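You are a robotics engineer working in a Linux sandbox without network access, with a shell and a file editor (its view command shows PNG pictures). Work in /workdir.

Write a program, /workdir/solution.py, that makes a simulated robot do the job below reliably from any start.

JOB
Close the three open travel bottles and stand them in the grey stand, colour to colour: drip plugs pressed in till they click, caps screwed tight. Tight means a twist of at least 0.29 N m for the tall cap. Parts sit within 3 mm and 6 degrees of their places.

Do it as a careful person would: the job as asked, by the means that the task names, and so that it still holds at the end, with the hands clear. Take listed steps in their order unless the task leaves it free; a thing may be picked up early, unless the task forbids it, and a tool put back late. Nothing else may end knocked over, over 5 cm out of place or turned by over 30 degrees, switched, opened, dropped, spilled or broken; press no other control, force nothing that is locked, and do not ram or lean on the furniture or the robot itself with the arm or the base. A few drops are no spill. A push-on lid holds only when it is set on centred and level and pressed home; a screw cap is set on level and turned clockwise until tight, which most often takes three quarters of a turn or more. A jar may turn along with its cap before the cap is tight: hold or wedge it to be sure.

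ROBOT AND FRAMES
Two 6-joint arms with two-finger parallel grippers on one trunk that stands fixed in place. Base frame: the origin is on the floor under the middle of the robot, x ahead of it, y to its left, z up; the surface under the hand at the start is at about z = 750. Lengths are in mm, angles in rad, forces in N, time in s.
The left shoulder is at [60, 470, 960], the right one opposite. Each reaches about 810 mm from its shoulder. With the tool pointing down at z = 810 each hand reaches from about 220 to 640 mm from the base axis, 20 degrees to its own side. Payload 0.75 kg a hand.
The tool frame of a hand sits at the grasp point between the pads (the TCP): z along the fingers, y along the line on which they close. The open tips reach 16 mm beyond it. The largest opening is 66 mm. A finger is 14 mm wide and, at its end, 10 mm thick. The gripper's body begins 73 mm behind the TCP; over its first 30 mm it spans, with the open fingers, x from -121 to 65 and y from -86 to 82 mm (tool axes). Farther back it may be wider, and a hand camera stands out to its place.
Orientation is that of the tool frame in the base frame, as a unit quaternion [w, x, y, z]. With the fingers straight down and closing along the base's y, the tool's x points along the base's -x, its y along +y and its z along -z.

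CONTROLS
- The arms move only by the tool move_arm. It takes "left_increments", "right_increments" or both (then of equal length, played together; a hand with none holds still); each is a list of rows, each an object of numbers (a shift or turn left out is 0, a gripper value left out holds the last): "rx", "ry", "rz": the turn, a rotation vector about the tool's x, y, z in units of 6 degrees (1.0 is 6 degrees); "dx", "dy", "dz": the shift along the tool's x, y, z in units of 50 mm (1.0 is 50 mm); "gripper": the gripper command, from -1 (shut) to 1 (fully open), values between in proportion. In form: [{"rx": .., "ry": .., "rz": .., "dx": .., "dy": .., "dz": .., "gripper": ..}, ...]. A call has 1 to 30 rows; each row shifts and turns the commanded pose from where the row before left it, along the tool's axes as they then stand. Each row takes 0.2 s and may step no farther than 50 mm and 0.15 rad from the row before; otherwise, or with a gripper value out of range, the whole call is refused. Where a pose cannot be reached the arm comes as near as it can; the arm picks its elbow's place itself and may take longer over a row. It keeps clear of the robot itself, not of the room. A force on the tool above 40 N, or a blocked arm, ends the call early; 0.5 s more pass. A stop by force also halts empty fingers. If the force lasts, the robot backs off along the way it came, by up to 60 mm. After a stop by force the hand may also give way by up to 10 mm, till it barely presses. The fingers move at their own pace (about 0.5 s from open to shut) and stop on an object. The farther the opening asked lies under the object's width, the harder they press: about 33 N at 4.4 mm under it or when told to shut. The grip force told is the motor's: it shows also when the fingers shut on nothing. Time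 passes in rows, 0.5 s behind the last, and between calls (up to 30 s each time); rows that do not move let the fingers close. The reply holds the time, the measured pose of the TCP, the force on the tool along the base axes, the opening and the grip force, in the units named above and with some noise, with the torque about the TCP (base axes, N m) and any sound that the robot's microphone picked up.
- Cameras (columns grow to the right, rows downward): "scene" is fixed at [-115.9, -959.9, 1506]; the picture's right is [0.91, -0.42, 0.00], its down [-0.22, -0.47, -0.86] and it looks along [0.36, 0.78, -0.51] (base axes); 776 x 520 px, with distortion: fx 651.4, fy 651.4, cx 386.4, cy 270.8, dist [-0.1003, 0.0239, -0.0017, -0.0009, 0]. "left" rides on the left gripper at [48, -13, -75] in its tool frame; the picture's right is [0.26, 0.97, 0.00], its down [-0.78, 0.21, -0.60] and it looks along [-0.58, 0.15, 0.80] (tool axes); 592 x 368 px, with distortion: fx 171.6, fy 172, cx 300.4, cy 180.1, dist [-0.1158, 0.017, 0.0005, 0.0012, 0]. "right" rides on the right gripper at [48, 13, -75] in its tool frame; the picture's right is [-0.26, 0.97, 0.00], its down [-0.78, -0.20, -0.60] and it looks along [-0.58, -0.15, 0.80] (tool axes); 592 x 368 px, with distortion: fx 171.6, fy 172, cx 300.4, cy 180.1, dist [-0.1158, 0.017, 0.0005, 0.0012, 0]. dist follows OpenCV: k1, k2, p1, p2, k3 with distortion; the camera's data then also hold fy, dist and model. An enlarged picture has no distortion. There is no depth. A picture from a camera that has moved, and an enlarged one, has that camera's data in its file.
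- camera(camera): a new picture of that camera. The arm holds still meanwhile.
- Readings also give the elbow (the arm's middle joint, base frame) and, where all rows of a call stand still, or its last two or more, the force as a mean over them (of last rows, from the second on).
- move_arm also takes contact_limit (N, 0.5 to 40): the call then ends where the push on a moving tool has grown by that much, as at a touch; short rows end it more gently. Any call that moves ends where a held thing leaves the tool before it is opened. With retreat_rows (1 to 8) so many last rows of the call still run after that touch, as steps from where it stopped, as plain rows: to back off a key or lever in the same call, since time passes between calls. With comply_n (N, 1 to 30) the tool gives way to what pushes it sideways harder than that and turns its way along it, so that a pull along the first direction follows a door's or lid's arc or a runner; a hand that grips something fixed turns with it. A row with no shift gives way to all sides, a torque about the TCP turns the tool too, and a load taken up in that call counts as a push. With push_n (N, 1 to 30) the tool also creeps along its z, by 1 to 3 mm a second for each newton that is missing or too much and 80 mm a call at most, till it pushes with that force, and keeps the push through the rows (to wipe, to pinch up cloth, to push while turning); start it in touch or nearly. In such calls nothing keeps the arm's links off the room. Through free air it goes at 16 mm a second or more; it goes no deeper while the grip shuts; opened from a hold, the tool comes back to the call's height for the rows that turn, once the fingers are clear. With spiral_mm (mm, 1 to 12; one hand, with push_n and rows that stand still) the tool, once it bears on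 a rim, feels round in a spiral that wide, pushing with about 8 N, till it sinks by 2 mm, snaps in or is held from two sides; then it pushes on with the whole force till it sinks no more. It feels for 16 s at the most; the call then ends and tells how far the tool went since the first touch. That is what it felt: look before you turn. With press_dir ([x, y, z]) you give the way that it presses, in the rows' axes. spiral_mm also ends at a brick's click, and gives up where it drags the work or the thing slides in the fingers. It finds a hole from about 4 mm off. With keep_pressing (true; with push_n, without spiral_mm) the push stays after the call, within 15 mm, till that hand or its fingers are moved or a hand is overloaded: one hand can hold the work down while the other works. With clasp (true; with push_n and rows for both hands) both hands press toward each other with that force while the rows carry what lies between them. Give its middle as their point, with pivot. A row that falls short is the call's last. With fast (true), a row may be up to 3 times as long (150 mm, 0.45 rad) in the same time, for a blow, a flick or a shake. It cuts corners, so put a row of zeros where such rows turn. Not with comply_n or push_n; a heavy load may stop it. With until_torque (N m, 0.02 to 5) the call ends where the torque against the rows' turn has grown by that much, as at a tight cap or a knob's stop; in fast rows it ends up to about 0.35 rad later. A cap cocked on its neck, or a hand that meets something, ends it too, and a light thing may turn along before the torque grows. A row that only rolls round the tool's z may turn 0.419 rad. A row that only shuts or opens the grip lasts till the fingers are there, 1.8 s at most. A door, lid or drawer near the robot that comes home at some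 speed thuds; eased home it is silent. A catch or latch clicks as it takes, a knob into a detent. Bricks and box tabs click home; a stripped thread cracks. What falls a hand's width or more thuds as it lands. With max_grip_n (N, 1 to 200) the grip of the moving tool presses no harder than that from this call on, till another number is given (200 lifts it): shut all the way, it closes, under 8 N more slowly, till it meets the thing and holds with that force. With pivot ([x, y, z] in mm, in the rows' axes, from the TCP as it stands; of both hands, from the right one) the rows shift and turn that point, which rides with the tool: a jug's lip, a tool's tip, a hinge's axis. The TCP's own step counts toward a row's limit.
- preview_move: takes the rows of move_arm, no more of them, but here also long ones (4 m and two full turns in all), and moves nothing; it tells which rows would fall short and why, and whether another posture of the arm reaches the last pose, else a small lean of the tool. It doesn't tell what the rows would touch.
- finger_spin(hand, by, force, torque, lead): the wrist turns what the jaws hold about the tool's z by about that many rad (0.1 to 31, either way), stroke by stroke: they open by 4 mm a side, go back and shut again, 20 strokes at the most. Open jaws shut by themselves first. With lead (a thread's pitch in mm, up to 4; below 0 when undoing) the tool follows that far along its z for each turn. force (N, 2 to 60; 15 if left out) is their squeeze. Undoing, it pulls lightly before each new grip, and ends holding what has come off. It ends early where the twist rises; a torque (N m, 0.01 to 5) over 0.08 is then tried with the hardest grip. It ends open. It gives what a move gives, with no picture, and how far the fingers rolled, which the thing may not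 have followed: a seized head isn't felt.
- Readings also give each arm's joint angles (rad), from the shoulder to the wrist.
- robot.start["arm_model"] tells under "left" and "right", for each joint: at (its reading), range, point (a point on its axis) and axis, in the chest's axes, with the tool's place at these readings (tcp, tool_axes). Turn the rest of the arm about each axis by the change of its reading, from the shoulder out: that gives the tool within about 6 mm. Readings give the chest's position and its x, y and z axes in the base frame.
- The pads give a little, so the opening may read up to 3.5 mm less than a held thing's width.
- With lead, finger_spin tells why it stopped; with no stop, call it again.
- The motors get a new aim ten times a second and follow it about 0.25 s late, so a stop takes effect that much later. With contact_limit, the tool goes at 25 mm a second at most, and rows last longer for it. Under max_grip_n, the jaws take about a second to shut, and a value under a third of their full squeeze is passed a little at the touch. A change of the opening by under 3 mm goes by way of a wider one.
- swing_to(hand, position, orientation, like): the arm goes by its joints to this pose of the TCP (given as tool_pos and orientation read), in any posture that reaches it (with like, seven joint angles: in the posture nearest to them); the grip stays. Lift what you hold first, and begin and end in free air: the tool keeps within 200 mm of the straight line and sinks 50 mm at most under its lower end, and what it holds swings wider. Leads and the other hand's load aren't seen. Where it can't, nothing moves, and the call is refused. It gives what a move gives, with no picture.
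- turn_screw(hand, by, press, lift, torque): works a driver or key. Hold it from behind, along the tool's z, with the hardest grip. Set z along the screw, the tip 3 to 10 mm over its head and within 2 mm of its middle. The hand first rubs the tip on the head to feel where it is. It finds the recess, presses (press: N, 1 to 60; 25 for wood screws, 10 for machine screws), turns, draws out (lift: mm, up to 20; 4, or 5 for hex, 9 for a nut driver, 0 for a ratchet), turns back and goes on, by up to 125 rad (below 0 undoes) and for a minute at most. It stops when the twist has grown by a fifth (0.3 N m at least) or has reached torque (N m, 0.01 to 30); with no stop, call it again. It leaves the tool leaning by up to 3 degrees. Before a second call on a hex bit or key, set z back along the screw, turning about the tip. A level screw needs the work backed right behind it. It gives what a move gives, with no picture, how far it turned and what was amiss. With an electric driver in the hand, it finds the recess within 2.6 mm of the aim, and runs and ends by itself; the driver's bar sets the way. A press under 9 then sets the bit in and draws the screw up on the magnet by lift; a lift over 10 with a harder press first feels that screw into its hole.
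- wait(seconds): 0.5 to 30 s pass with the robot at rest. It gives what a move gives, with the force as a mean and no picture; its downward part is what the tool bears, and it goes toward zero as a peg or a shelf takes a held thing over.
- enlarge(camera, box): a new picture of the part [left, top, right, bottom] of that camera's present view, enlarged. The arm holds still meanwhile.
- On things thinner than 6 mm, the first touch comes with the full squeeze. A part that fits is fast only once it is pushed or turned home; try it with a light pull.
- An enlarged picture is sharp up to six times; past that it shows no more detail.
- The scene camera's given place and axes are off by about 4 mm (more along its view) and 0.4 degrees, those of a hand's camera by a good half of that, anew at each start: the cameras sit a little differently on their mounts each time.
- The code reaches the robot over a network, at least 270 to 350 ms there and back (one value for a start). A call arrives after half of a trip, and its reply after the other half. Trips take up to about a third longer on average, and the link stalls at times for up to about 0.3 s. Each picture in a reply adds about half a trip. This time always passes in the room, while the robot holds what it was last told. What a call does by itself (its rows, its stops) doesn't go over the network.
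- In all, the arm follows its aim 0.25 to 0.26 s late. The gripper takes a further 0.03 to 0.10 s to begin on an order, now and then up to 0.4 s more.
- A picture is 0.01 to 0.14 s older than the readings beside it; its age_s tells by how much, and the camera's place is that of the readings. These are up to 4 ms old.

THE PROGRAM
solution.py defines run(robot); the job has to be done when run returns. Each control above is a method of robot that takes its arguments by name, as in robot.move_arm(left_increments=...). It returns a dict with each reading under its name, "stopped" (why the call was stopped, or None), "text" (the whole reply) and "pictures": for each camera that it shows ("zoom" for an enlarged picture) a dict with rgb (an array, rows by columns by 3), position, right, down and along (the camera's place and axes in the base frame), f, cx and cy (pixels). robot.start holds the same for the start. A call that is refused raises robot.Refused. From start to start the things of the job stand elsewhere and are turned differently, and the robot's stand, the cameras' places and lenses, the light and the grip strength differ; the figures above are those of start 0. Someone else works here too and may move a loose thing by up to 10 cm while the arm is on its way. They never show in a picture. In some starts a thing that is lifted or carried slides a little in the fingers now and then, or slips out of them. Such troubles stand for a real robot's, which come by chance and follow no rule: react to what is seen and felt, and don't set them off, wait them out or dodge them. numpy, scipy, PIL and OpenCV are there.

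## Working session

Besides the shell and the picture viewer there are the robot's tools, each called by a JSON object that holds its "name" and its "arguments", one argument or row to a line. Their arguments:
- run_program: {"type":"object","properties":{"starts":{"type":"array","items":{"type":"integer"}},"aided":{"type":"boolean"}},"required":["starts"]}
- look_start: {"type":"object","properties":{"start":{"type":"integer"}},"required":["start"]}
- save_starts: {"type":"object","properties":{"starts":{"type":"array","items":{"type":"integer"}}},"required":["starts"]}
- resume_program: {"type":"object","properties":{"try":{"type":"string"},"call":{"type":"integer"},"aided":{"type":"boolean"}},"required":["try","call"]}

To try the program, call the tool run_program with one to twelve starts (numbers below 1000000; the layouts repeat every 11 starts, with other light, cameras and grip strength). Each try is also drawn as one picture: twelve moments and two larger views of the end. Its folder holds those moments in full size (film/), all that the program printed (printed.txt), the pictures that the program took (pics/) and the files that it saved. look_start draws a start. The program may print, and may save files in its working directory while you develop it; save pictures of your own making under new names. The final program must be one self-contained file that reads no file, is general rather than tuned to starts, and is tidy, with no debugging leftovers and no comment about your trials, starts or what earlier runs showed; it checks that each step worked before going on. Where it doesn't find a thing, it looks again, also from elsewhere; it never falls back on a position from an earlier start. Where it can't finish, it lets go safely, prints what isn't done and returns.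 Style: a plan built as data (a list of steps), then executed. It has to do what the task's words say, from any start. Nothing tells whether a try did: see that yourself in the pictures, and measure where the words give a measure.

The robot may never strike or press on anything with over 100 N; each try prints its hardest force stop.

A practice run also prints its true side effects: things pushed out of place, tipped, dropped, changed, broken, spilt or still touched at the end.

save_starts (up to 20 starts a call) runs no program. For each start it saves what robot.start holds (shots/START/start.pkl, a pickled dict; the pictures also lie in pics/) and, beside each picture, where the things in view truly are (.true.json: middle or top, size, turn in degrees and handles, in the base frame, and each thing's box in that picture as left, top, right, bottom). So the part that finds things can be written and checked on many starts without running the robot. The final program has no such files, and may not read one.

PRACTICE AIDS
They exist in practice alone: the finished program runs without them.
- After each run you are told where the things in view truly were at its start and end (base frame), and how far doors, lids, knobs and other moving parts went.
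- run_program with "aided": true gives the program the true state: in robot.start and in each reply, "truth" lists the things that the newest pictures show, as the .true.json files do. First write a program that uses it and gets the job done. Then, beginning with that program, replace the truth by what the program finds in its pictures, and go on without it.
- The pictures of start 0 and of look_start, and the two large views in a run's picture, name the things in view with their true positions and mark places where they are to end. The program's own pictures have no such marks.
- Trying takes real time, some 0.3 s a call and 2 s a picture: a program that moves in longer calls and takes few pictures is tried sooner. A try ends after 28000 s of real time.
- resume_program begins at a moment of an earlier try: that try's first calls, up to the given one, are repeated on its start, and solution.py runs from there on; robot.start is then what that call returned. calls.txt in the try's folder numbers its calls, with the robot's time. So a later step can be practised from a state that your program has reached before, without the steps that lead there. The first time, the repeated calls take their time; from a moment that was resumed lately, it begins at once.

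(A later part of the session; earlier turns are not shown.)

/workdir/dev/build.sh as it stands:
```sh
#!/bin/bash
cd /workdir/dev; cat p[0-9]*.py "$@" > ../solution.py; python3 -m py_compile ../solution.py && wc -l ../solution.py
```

```bash
cd /workdir/dev && ls -la && ./build.sh y_debug.py && wc -l ../solution.py p*.py y_debug.py
```

```text
total 400
drwxr-xr-x 3 agent agent  4096 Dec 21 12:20 .
drwxr-xr-x 8 agent agent  4096 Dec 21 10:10 ..
-rw-r--r-- 1 agent agent   691 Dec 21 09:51 a1.py
-rw-r--r-- 1 agent agent   391 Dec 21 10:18 a10.py
-rw-r--r-- 1 agent agent   200 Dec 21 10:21 a11.py
-rw-r--r-- 1 agent agent  1738 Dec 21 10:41 a12.py
-rw-r--r-- 1 agent agent  1704 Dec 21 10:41 a13.py
-rw-r--r-- 1 agent agent  1117 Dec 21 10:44 a14.py
-rw-r--r-- 1 agent agent   290 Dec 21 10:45 a15.py
-rw-r--r-- 1 agent agent   552 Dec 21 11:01 a16.py
-rw-r--r-- 1 agent agent  1229 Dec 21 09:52 a2.py
-rw-r--r-- 1 agent agent   930 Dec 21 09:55 a3.py
-rw-r--r-- 1 agent agent  1523 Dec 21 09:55 a4.py
-rw-r--r-- 1 agent agent   813 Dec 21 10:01 a5.py
-rw-r--r-- 1 agent agent   260 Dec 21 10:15 a6.py
-rw-r--r-- 1 agent agent   585 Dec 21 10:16 a7.py
-rw-r--r-- 1 agent agent  1417 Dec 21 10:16 a8.py
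-rw-r--r-- 1 agent agent  1936 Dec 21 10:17 a9.py
-rw-r--r-- 1 agent agent  2134 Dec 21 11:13 b1.py
-rw-r--r-- 1 agent agent  3870 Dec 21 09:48 base0.py
-rwxr-xr-x 1 agent agent   128 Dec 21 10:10 build.sh
-rw-r--r-- 1 agent agent   525 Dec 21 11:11 c1.py
-rw-r--r-- 1 agent agent   450 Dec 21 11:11 c2.py
-rw-r--r-- 1 agent agent   642 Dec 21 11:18 c3.py
-rw-r--r-- 1 agent agent 15190 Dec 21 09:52 cal0.pkl
-rw-r--r-- 1 agent agent 11216 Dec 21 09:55 cal_004_start1.pkl
-rw-r--r-- 1 agent agent 11797 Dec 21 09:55 cal_004_start16.pkl
-rw-r--r-- 1 agent agent 11216 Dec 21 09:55 cal_004_start2.pkl
-rw-r--r-- 1 agent agent 11215 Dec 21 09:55 cal_004_start9.pkl
-rw-r--r-- 1 agent agent  3822 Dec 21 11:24 d1.py
-rw-r--r-- 1 agent agent   234 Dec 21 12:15 e1.py
-rw-r--r-- 1 agent agent   830 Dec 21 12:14 e2.py
-rw-r--r-- 1 agent agent  1555 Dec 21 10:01 e3.py
-rw-r--r-- 1 agent agent  1481 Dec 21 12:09 e4.py
-rw-r--r-- 1 agent agent  1767 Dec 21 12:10 e5.py
-rw-r--r-- 1 agent agent   713 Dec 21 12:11 e6.py
-rw-r--r-- 1 agent agent  1033 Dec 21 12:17 e7.py
-rw-r--r-- 1 agent agent  1531 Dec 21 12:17 e8.py
-rw-r--r-- 1 agent agent  1204 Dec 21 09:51 kin0.py
-rw-r--r-- 1 agent agent  2787 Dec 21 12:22 o1.txt
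-rw-r--r-- 1 agent agent  2422 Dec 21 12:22 o2.txt
-rw-r--r-- 1 agent agent  1908 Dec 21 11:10 off.py
drwxr-xr-x 2 agent agent  4096 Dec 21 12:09 old
-rw-r--r-- 1 agent agent  6285 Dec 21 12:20 p1_geometry.py
-rw-r--r-- 1 agent agent 10358 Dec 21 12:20 p2a_vision.py
-rw-r--r-- 1 agent agent  3511 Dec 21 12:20 p2b_outline.py
-rw-r--r-- 1 agent agent  8883 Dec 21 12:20 p2c_shapes.py
-rw-r--r-- 1 agent agent 12181 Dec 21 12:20 p2d_parts.py
-rw-r--r-- 1 agent agent 13268 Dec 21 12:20 p3_arm.py
-rw-r--r-- 1 agent agent  5618 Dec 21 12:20 p4_paths.py
-rw-r--r-- 1 agent agent 15211 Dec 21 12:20 p5_eyes.py
-rw-r--r-- 1 agent agent 13458 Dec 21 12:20 p6_grips.py
-rw-r--r-- 1 agent agent 10603 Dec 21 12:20 p7_handling.py
-rw-r--r-- 1 agent agent  6784 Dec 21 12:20 p8_job.py
-rw-r--r-- 1 agent agent   397 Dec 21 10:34 sh.py
-rw-r--r-- 1 agent agent   271 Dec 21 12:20 sub.py
-rw-r--r-- 1 agent agent   695 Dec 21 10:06 t1.py
-rw-r--r-- 1 agent agent   732 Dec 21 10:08 t2.py
-rw-r--r-- 1 agent agent  3455 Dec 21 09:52 vis0.py
-rw-r--r-- 1 agent agent  1053 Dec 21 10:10 x1.py
-rw-r--r-- 1 agent agent  3872 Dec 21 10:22 x2.py
-rw-r--r-- 1 agent agent  4570 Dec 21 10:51 x3.py
-rw-r--r-- 1 agent agent   485 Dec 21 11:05 x4.py
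-rw-r--r-- 1 agent agent  1307 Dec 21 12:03 x5.py
-rw-r--r-- 1 agent agent  4783 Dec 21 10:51 x_common.py
-rw-r--r-- 1 agent agent  6954 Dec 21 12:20 y_debug.py
2466 ../solution.py
  2466 ../solution.py
   192 p1_geometry.py
   227 p2a_vision.py
    75 p2b_outline.py
   233 p2c_shapes.py
   244 p2d_parts.py
   287 p3_arm.py
   127 p4_paths.py
   290 p5_eyes.py
   267 p6_grips.py
   244 p7_handling.py
   170 p8_job.py
   110 y_debug.py
  4932 total
```

```bash
cd /workdir/dev && cat p7_handling.py p8_job.py
```

```text
# ---------------------------------------------------------------- handling the parts

SEARCH_OFFSETS = [np.zeros(3)] * 3 + list(circle(6)[[0, 2, 4, 1, 3, 5]] * 1.2)
PRESS_FORCES = (6, 10, 14, 18, 23, 28)
THREAD_PITCH = 3.0
TIGHT_TWIST, FIRM_TWIST, WRIST_DRAG = 0.40, 0.34, 0.07


class Handler:
    """Picks parts up, puts them in their places, presses and turns them."""

    def __init__(self, eyes):
        self.eyes, self.room, self.mover = eyes, eyes.room, eyes.mover
        self.planner = Planner(self.mover)

    @contextmanager
    def trying(self, *reaches):
        """Count a setback against these grips, so that the next attempt leans toward others."""
        try:
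            yield
        except Exception:
            self.planner.failures.update((reach.arm, reach.grip, reach.part.key) for reach in reaches)
            raise

    # taking and letting go

    def close_in(self, reach):
        """Shut the fingers on a part, guided by a look from before it and another from around it."""
        arm, part, tool = reach.arm, reach.part, reach.tool
        self.mover.travel(arm, arm.solve(backed_off(tool, part)), reach.grip.opening)
        seen = self.eyes.confirm(arm, part)
        if norm(seen.middle - part.middle) > 8 or angle_between(seen.axis, part.axis) > 20 * DEG:
            raise Setback(f"{part} has been moved")
        part, tool = seen, aligned(tool, part, seen)
        arm.retreat = backed_off(tool, part)
        if norm(gap(arm.pose, arm.retreat)[:3]) > 4:
            arm.go(arm.retreat, 60)
        arm.go(blend(tool, arm.retreat, 0.2), 60)
        seen = self.eyes.confirm(arm, part, 3, 0.02)
        if norm(seen.middle - part.middle) > 5:
            raise Setback(f"{part} has been moved")
        part, tool = seen, aligned(tool, part, seen)
        arm.inch(blend(tool, backed_off(tool, part), 0.09), PADS)
        arm.inch(tool, PADS, 0)
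        self.grasp(arm, reach.grip, part)
        return part

    def grasp(self, arm, grip, part):
        arm.shut()
        if abs(arm.width - grip.width) > 2.5:
            raise Setback(f"the fingers did not close on {part}")

    def pick(self, reach):
        arm = reach.arm
        self.mover.rest(self.mover.other(arm))
        part = self.close_in(reach)
        held = part.moved(inverse(arm.pose))
        square = frame(turn_onto(held.axis, held.axis * [1, 0, 1]) @ held.pose[:3, :3], held.foot * [1, 0, 1])
        arm.load, arm.origin = replace(held, pose=square), replace(reach, part=part, tool=arm.pose)
        self.room.forget(part)

    def lift(self, arm):
        arm.go(shifted(arm.pose, UP * LIFT[arm.load.kind]), 70)
        arm.retreat = None
        self.check_hold(arm)

    def check_hold(self, arm):
        if not arm.holds_load():
            raise Setback(f"{arm.load} has slipped out of the fingers")

    def let_go(self, arm):
        """Open the fingers, draw them back, and tell where their load was left."""
        left = arm.load and arm.carried
        arm.relax()
        arm.open(arm.opening)
        if left:
            arm.load, arm.retreat = None, backed_off(arm.pose, left)
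            self.room.note(left)
        if arm.retreat is not None:
            back, arm.retreat = arm.retreat, None
            arm.go(back, 60)
        return left

    def bring_to(self, arm, pose):
        self.mover.travel(arm, arm.solve(pose))
        self.check_hold(arm)
        self.eyes.check_load(arm)

    def put_down(self, reach):
        arm = reach.arm
        self.bring_to(arm, reach.above)
        tool = aligned(reach.tool, arm.load.moved(reach.tool), reach.part)
        arm.go(shifted(tool, UP * 6), 60)
        arm.go(shifted(tool, -UP * 1.5), 20, 0)
        return self.eyes.confirm(arm, self.let_go(arm), 6, 0.1)

    def make_room(self, plan, depth=0):
        """Plan a move, setting aside the loose parts that are in its way."""
        for _ in range(4):
            move = plan()
            if not move.blockers:
                return move
            if depth > 1:
                break
            key, keep_clear = move.blockers[0].key, np.r_[move.first.points, move.second.points]
            self.carry_out(self.make_room(lambda: self.planner.aside(self.room.parts[key], keep_clear), depth + 1))
        raise Setback("other parts stay in the way")

    def carry_out(self, move):
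        """Take a part along a move; on the table it is let go, in its seat it stays held."""
        with self.trying(move.first):
            self.pick(move.first)
            self.lift(move.first.arm)
            (self.put_down if self.room.is_loose(move.second.part) else self.insert)(move.second)

    def bring(self, kind, colour):
        """Take a part to its seat, with stops on the table if need be; gives the arm, still holding it."""
        for _ in range(4):
            move = self.make_room(lambda: self.planner.toward_seat(self.room.parts[kind, colour]))
            self.carry_out(move)
            if move.first.arm.load:
                return move.first.arm
        raise Setback(f"the {colour} {kind} does not get to its place")

    # fitting

    def lookout(self, reach):
        """A pose above a seat from which the camera sees the neck past the fingers and the load."""
        arm, seat = reach.arm, reach.part
        if seat.kind == "bottle":
            return reach.above
        mouth = seat.foot + UP * SEAT_DEPTH[seat.kind]

        def merit(pose):
            sightline = unit(carry(pose, arm.mount[:3, 3]) - mouth)
            return (self.eyes.plain_share(arm, pose, mouth + circle(24) * 14) + 0.5 * sightline[2]
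                    - norm(gap(pose, reach.above)[:3]) / 150)

        above = arm.solve(reach.above)
        poses = [shifted(reach.above, way * far) for far in (0, 18, 30, 42) for way in circle(12 if far else 1)]
        for pose in sorted(poses, key=merit, reverse=True):
            joints = arm.true.solve(pose, 0.2)
            if steady([above, joints], 0.5) and self.mover.clearance(arm, joints, arm.width, arm.load) > 8:
                return pose
        return reach.above

    def line_up(self, arm, tool):
        """Come down to just above a seat's rim in small steps, till the load's foot is over its middle."""
        rim, foot = shifted(tool, UP * SEAT_DEPTH[arm.load.kind]), arm.load.foot
        for _ in range(3):
            arm.go(shifted(rim, UP * 25), 80)
            arm.go(shifted(rim, UP * 14), 40)
            for height in (10, 6.5, 3):
                arm.inch(shifted(rim, UP * height), foot)
            if norm((arm.carried.foot - carry(tool, foot))[:2]) < 0.6:
                break

    def sink(self, arm, tool):
        """Lower the load step by step till something bears it."""
        arm.heard = ""
        for height in np.arange(SEAT_DEPTH[arm.load.kind] - 1.5, -9, -4.5):
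            arm.inch(shifted(tool, UP * height), arm.load.foot, 0)
            if arm.carried.rise > height + 4 or arm.carried.rise < -4.5:
                break

    def insert(self, reach):
        arm, kind = reach.arm, reach.part.kind
        for offset in SEARCH_OFFSETS:
            self.bring_to(arm, self.lookout(reach))
            seat = self.eyes.find_seat(arm, *reach.part.key)
            tool = aligned(reach.tool, arm.load.moved(reach.tool), seat.shifted(offset))
            self.line_up(arm, tool)
            self.check_hold(arm)
            arm.retreat = backed_off(tool, seat)
            self.sink(arm, tool)
            if kind == "plug" and arm.carried.rise > -4.5:
                self.press(arm)
            if arm.heard_click() or abs(arm.carried.rise) < 4.5:
                return
            arm.go(shifted(tool, UP * (SEAT_DEPTH[kind] + 9)), 40)
            if kind == "plug" and self.eyes.is_lifted(arm, self.room.seat("bottle", seat.colour)):
                return self.sink(arm, tool)
            arm.go(shifted(tool, UP * LIFT[kind]), 60)
            arm.retreat = None
        raise Setback(f"{arm.load} keeps catching on the rim")

    def press(self, arm):
        """Push the held plug down harder and harder till it clicks, but only lightly on the rim."""
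        joints = arm.solve(shifted(arm.pose, -UP * 1.5))
        for force in PRESS_FORCES:
            on_rim = arm.carried.rise > SEAT_DEPTH["plug"] - 1.5
            if arm.heard_click() or arm.carried.rise < -4.5 or (on_rim and force > 10):
                break
            arm.follow([joints] * 2, 0, force)

    def press_again(self, plug):
        """Take hold of a plug that is already in the neck and press it; gives the arm, still holding it."""
        reach = self.planner.regrip(plug)
        with self.trying(reach):
            self.pick(reach)
        reach.arm.heard = ""
        self.press(reach.arm)
        return reach.arm

    # screwing

    def screw(self, move):
        """Turn the cap stroke by stroke till both hands feel it tight."""
        holder, worker = move.first.arm, move.second.arm
        self.mover.rest(worker)
        self.close_in(move.first)
        cap = self.close_in(move.second)
        start = aligned(move.second.tool, move.second.part, cap.stood_up())
        holder.read(worker.reply)
        slack, turned, firm = holder.moment[2], 0.0, 0.0

        def joints(angle, total):
            drop = np.clip(cap.rise + THREAD_DEPTH, 0, THREAD_PITCH * total / (2 * np.pi))
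            spin = frame(rot_z(-angle), cap.middle - UP * drop) @ frame(np.eye(3), -cap.middle)
            return worker.solve(spin @ start)

        twist = 0.0
        while turned < 5 * np.pi:
            angle = 0.0
            while angle < move.sweep - 0.01:
                step = min(move.sweep - angle, (7.5 if twist > 0.1 else 15) * DEG)
                worker.follow([joints(angle + share, turned + share) for share in (step / 2, step)], 0, 3)
                holder.read(worker.reply)
                angle, turned = angle + step, turned + step
                twist = min(worker.moment[2] - WRIST_DRAG, slack - holder.moment[2] + WRIST_DRAG * 2)
                firm += step * (twist > FIRM_TWIST)
                if twist > TIGHT_TWIST or firm > 45 * DEG:
                    return turned
            worker.relax()
            worker.open(worker.opening)
            backs = np.linspace(angle, 0, round(angle / (7.5 * DEG)) + 1)[1:]
            worker.follow([joints(back, turned) for back in backs])
            regrip = worker.true.pose(joints(0, turned))
            if norm(gap(worker.pose, regrip)[:3]) > 1.2:
                worker.inch(regrip, PADS)
            self.grasp(worker, move.second.grip, cap)
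        raise Setback(f"{cap} does not get tight")


# ---------------------------------------------------------------- the job

@dataclass(frozen=True)
class Step:
    action: str
    subject: str
    words: str

    def __str__(self):
        return self.words.format(self.subject)


PREPARATION = [Step("find_stand", "", "find the stand"),
               *(Step("calibrate", side, "tie the {} hand and its camera to the stand") for side in SIDES),
               Step("find_parts", "", "find the bottles, plugs and caps")]
CLOSING = (("stand_bottle", "stand the {} bottle in its hole"),
           ("press_plug", "press the {} drip plug in till it clicks"),
           ("set_cap", "set the {} cap on its bottle"),
           ("screw_cap", "screw the {} cap tight"))
ATTEMPTS = 6


class Job:
    """The steps of the job. Each checks its result and may be begun again after a setback."""

    def __init__(self, robot):
        self.robot = robot
        self.arms = {side: Arm(robot, side) for side in SIDES}
        self.eyes = Eyes(robot, self.arms)
        self.room = self.handler = None
        self.clicked, self.tight = set(), set()

    def closing_plan(self):
        """Bottle by bottle toward the farther arm, which holds each from the side that is still free."""
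        holder = max(self.arms.values(), key=lambda arm: arm.distance_to(self.room.stand.centre))
        order = sorted(COLOURS, key=lambda colour: -holder.distance_to(self.room.stand.hole(colour)))
        return [Step(action, colour, words) for colour in order for action, words in CLOSING]

    def execute(self, plan):
        """Do the steps in turn and give those left undone; a failure ends the work on its bottle."""
        undone = []
        for step in plan:
            blocked = any(failed.subject not in COLOURS or failed.subject == step.subject for failed in undone)
            if blocked or not self.attempt(step):
                undone.append(step)
        return undone

    def attempt(self, step):
        for _ in range(ATTEMPTS):
            try:
                getattr(self, step.action)(step.subject)
                return True
            except (Setback, self.robot.Refused) as reason:
                print(f"Setback while trying to {step}: {reason}")
                self.free_hands()
        return False

    def free_hands(self):
        """Put back what is still held, open the fingers and draw the hands away, the upper one first."""
        for _ in range(3 if self.handler else 0):
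            try:
                for arm in sorted(self.arms.values(), key=lambda arm: -arm.pose[2, 3]):
                    self.free_hand(arm)
                for arm in sorted(self.arms.values(), key=lambda arm: -arm.pose[2, 3]):
                    self.eyes.mover.rest(arm)
                return
            except (Setback, self.robot.Refused) as reason:
                print(f"Setback while freeing the hands: {reason}")

    def free_hand(self, arm):
        arm.read(self.robot.wait(seconds=0.5))
        if not arm.holds_load():
            arm.load = None
        if arm.load and arm.retreat is None:
            self.handler.put_down(arm.origin)
        elif arm.load or arm.retreat is not None:
            self.handler.let_go(arm)

    # preparation

    def find_stand(self, _):
        self.eyes.find_stand()
        self.room, self.handler = self.eyes.room, Handler(self.eyes)

    def calibrate(self, side):
        self.eyes.calibrate(self.arms[side])

    def find_parts(self, _):
        self.eyes.search(itertools.product(PROFILES, COLOURS))

    # closing a bottle

    def locate(self, kind, colour):
        if (kind, colour) not in self.room.parts:
            self.eyes.search([(kind, colour)])
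        if (kind, colour) not in self.room.parts:
            raise Setback(f"the {colour} {kind} is not in sight")
        return self.room.parts[kind, colour]

    def fetch(self, kind, colour):
        self.eyes.review()
        self.locate(kind, colour)
        return self.handler.bring(kind, colour)

    def leave_seated(self, arm):
        left = self.handler.let_go(arm)
        if not self.room.is_seated(self.eyes.confirm(arm, left, 3, 0.03)):
            raise Setback(f"{left} does not sit in its place")

    def stand_bottle(self, colour):
        if not self.room.is_seated(self.locate("bottle", colour)):
            fitted = ["plug"] * (colour in self.clicked) + ["cap"] * (colour in self.tight)
            for kind in fitted:
                self.room.parts.pop((kind, colour), None)
            self.leave_seated(self.fetch("bottle", colour))
            for kind in fitted:
                self.room.note(self.room.seat(kind, colour))

    def press_plug(self, colour):
        self.stand_bottle(colour)
        if colour in self.clicked:
            return
        plug = self.locate("plug", colour)
        in_neck = self.room.is_in_line(plug)
        arm = self.handler.press_again(plug) if in_neck else self.fetch("plug", colour)
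        if arm.heard_click():
            self.clicked.add(colour)
        self.leave_seated(arm)
        if colour not in self.clicked and not in_neck:
            raise Setback(f"{plug} did not click")
        self.clicked.add(colour)

    def set_cap(self, colour):
        if not self.room.is_seated(self.locate("cap", colour)):
            self.press_plug(colour)
            if not self.room.is_seated(self.locate("plug", colour)):
                self.clicked.discard(colour)
                raise Setback(f"the {colour} plug is not home")
            self.leave_seated(self.fetch("cap", colour))

    def screw_cap(self, colour):
        self.stand_bottle(colour)
        self.set_cap(colour)
        self.eyes.review()
        handler, parts = self.handler, self.room.parts
        move = handler.make_room(lambda: handler.planner.screwing(parts["bottle", colour], parts["cap", colour]))
        with handler.trying(move.first, move.second):
            handler.screw(move)
        self.tight.add(colour)
        for arm in (move.second.arm, move.first.arm):
            handler.let_go(arm)
        cap = self.eyes.confirm(move.second.arm, parts["cap", colour].shifted(-UP * 2), 4, 0.03)
        if not self.room.is_in_line(cap) or cap.rise > -THREAD_DEPTH / 2:
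            raise Setback(f"{cap} has not gone down square")
        for kind in ("bottle", "plug"):
            seat = self.room.seat(kind, colour)
            self.room.note(seat.shifted((cap.middle - seat.middle) * [1, 1, 0]))


def run(robot):
    job = Job(robot)
    undone = job.execute(PREPARATION)
    undone = undone + [Step("", "", "close the bottles")] if undone else job.execute(job.closing_plan())
    job.free_hands()
    for step in undone:
        print(f"Not done: {step}")
    if not undone:
        print("All three bottles are closed and stand in their holes.")
```

{"name": "run_program", "arguments": {
  "starts": [0,1,5],
  "aided": true
}}

```text
start 0: the program ran to its end; ended at 1353 s after 831 calls; force stops 0; side effects: none; picture: runs/013_start0/film.png
truly, at the start (base frame, mm): blue-banded bottle middle [559.0, -31.0, 796.0], turned 63.0 degrees; pink-banded bottle middle [459.0, 182.0, 802.0], turned 126.0 degrees; green-banded bottle middle [384.0, 176.0, 802.0], turned 137.0 degrees; drip plug middle [404.0, -187.0, 768.0], turned 160.0 degrees; tall cap middle [284.0, 272.0, 766.0], turned -178.0 degrees; drip plug middle [480.0, -15.0, 767.0], turned 162.0 degrees; tall cap middle [434.0, -137.0, 772.0], turned 139.0 degrees; drip plug middle [449.0, 99.0, 767.0], turned -168.0 degrees; tall cap middle [318.0, -265.0, 764.0], turned -2.0 degrees; bottle stand middle [348.0, -11.0, 769.0], turned -90.0 degrees; bottle board middle [383.0, -21.0, 758.0], turned -90.0 degrees
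truly, at the end (base frame, mm): blue-banded bottle middle [349.0, 46.0, 808.0], turned -58.0 degrees; pink-banded bottle middle [349.0, -14.0, 808.0], turned 97.0 degrees; green-banded bottle middle [350.0, -74.0, 808.0], turned 132.0 degrees; tall cap middle [349.0, 46.0, 856.0], turned 45.0 degrees; tall cap middle [349.0, -14.0, 856.0], turned 109.0 degrees; tall cap middle [350.0, -74.0, 856.0], turned -89.0 degrees; bottle brush middle [378.0, -545.0, 812.0], turned -90.0 degrees; short peg middle [418.0, -500.0, 780.0], turned -90.0 degrees; washed cap middle [311.0, -485.0, 767.0], turned -90.0 degrees; washed cap middle [311.0, -545.0, 767.0], turned -90.0 degrees; long peg middle [493.0, -485.0, 795.0], turned -90.0 degrees; long peg middle [493.0, -545.0, 795.0], turned -90.0 degrees; short peg middle [418.0, -590.0, 780.0], turned -90.0 degrees; peg board middle [403.0, -545.0, 764.0], turned -90.0 degrees; washed cap middle [311.0, -605.0, 767.0], turned -90.0 degrees; long peg middle [493.0, -605.0, 795.0], turned -90.0 degrees
Setback while trying to set the green cap on its bottle: the green cap is not where it was
Setback while trying to set the green cap on its bottle: it found no way there; nothing moved
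Setback while trying to set the green cap on its bottle: it found no way there; nothing moved
Setback while trying to set the green cap on its bottle: it found no way there; nothing moved
Setback while freeing the hands: the green cap is not where it was
Setback while trying to set the green cap on its bottle: it found no way there; nothing moved
All three bottles are closed and stand in their holes.

start 1: the program ran to its end; ended at 1146 s after 720 calls; force stops 0; side effects: none; picture: runs/013_start1/film.png
truly, at the start (base frame, mm): blue-banded bottle middle [399.0, 142.0, 796.0], turned 174.0 degrees; pink-banded bottle middle [437.0, -260.0, 802.0], turned -65.0 degrees; green-banded bottle middle [546.0, -169.0, 802.0], turned -29.0 degrees; drip plug middle [447.0, -360.0, 759.0], turned -141.0 degrees; tall cap middle [589.0, -53.0, 766.0], turned -98.0 degrees; drip plug middle [458.0, -42.0, 767.0], turned 66.0 degrees; tall cap middle [313.0, -300.0, 772.0], turned 130.0 degrees; drip plug middle [330.0, -152.0, 767.0], turned -41.0 degrees; tall cap middle [455.0, 64.0, 772.0], turned -22.0 degrees; bottle stand middle [398.0, -111.0, 769.0], turned -90.0 degrees; bottle board middle [433.0, -121.0, 758.0], turned -90.0 degrees; lens box middle [358.0, 385.0, 759.0], turned -86.0 degrees; wipes box middle [463.0, 380.0, 758.0], turned -95.0 degrees
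truly, at the end (base frame, mm): blue-banded bottle middle [400.0, -54.0, 808.0], turned 161.0 degrees; pink-banded bottle middle [399.0, -114.0, 808.0], turned -44.0 degrees; green-banded bottle middle [399.0, -174.0, 808.0], turned -14.0 degrees; tall cap middle [400.0, -54.0, 856.0], turned -155.0 degrees; tall cap middle [399.0, -114.0, 856.0], turned 60.0 degrees; tall cap middle [399.0, -174.0, 856.0], turned -105.0 degrees; bottle brush middle [428.0, -645.0, 812.0], turned -90.0 degrees; lens box middle [358.0, 385.0, 759.0], turned -86.0 degrees; washed cap middle [361.0, -585.0, 767.0], turned -90.0 degrees; wipes box middle [463.0, 380.0, 758.0], turned -95.0 degrees; short peg middle [468.0, -600.0, 780.0], turned -90.0 degrees; washed cap middle [361.0, -645.0, 767.0], turned -90.0 degrees; long peg middle [543.0, -585.0, 795.0], turned -90.0 degrees; peg board middle [453.0, -645.0, 764.0], turned -90.0 degrees; washed cap middle [361.0, -705.0, 767.0], turned -90.0 degrees; short peg middle [468.0, -690.0, 780.0], turned -90.0 degrees
All three bottles are closed and stand in their holes.

start 5: the program ran to its end; ended at 1804 s after 1109 calls; force stops 0; side effects: none; picture: runs/013_start5/film.png
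truly, at the start (base frame, mm): blue-banded bottle middle [327.0, 251.0, 802.0], turned -156.0 degrees; pink-banded bottle middle [615.0, 145.0, 796.0], turned 13.0 degrees; green-banded bottle middle [339.0, 349.0, 796.0], turned -149.0 degrees; drip plug middle [330.0, 129.0, 767.0], turned -94.0 degrees; tall cap middle [594.0, 40.0, 764.0], turned 88.0 degrees; drip plug middle [328.0, -25.0, 767.0], turned 60.0 degrees; tall cap middle [501.0, 97.0, 772.0], turned 65.0 degrees; drip plug middle [458.0, 4.0, 767.0], turned -23.0 degrees; tall cap middle [495.0, -72.0, 772.0], turned 55.0 degrees; bottle stand middle [398.0, 89.0, 769.0], turned -90.0 degrees; bottle board middle [433.0, 79.0, 758.0], turned -90.0 degrees; wipes box middle [463.0, 580.0, 758.0], turned -95.0 degrees; lens box middle [358.0, 585.0, 759.0], turned -86.0 degrees; bottle leaflet middle [775.0, 190.0, 883.0], turned -94.0 degrees
truly, at the end (base frame, mm): blue-banded bottle middle [402.0, 153.0, 808.0], turned -159.0 degrees; pink-banded bottle middle [402.0, 94.0, 808.0], turned 65.0 degrees; green-banded bottle middle [401.0, 34.0, 808.0], turned 165.0 degrees; tall cap middle [402.0, 153.0, 856.0], turned -110.0 degrees; tall cap middle [402.0, 94.0, 856.0], turned -94.0 degrees; tall cap middle [401.0, 34.0, 856.0], turned -10.0 degrees; bottle brush middle [428.0, -445.0, 812.0], turned -90.0 degrees; washed cap middle [361.0, -445.0, 767.0], turned -90.0 degrees; washed cap middle [361.0, -505.0, 767.0], turned -90.0 degrees; washed cap middle [361.0, -385.0, 767.0], turned -90.0 degrees; short peg middle [468.0, -490.0, 780.0], turned -90.0 degrees; short peg middle [468.0, -400.0, 780.0], turned -90.0 degrees; lens box middle [358.0, 585.0, 759.0], turned -86.0 degrees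; peg board middle [453.0, -445.0, 764.0], turned -90.0 degrees; long peg middle [543.0, -445.0, 795.0], turned -90.0 degrees; wipes box middle [463.0, 580.0, 758.0], turned -95.0 degrees
Setback while trying to set the blue cap on its bottle: the blue cap keeps catching on the rim
Setback while trying to set the blue cap on its bottle: the blue plug is not home
Setback while trying to set the blue cap on its bottle: the blue bottle is not where it was
Setback while freeing the hands: the blue plug is not where it was
All three bottles are closed and stand in their holes.
```

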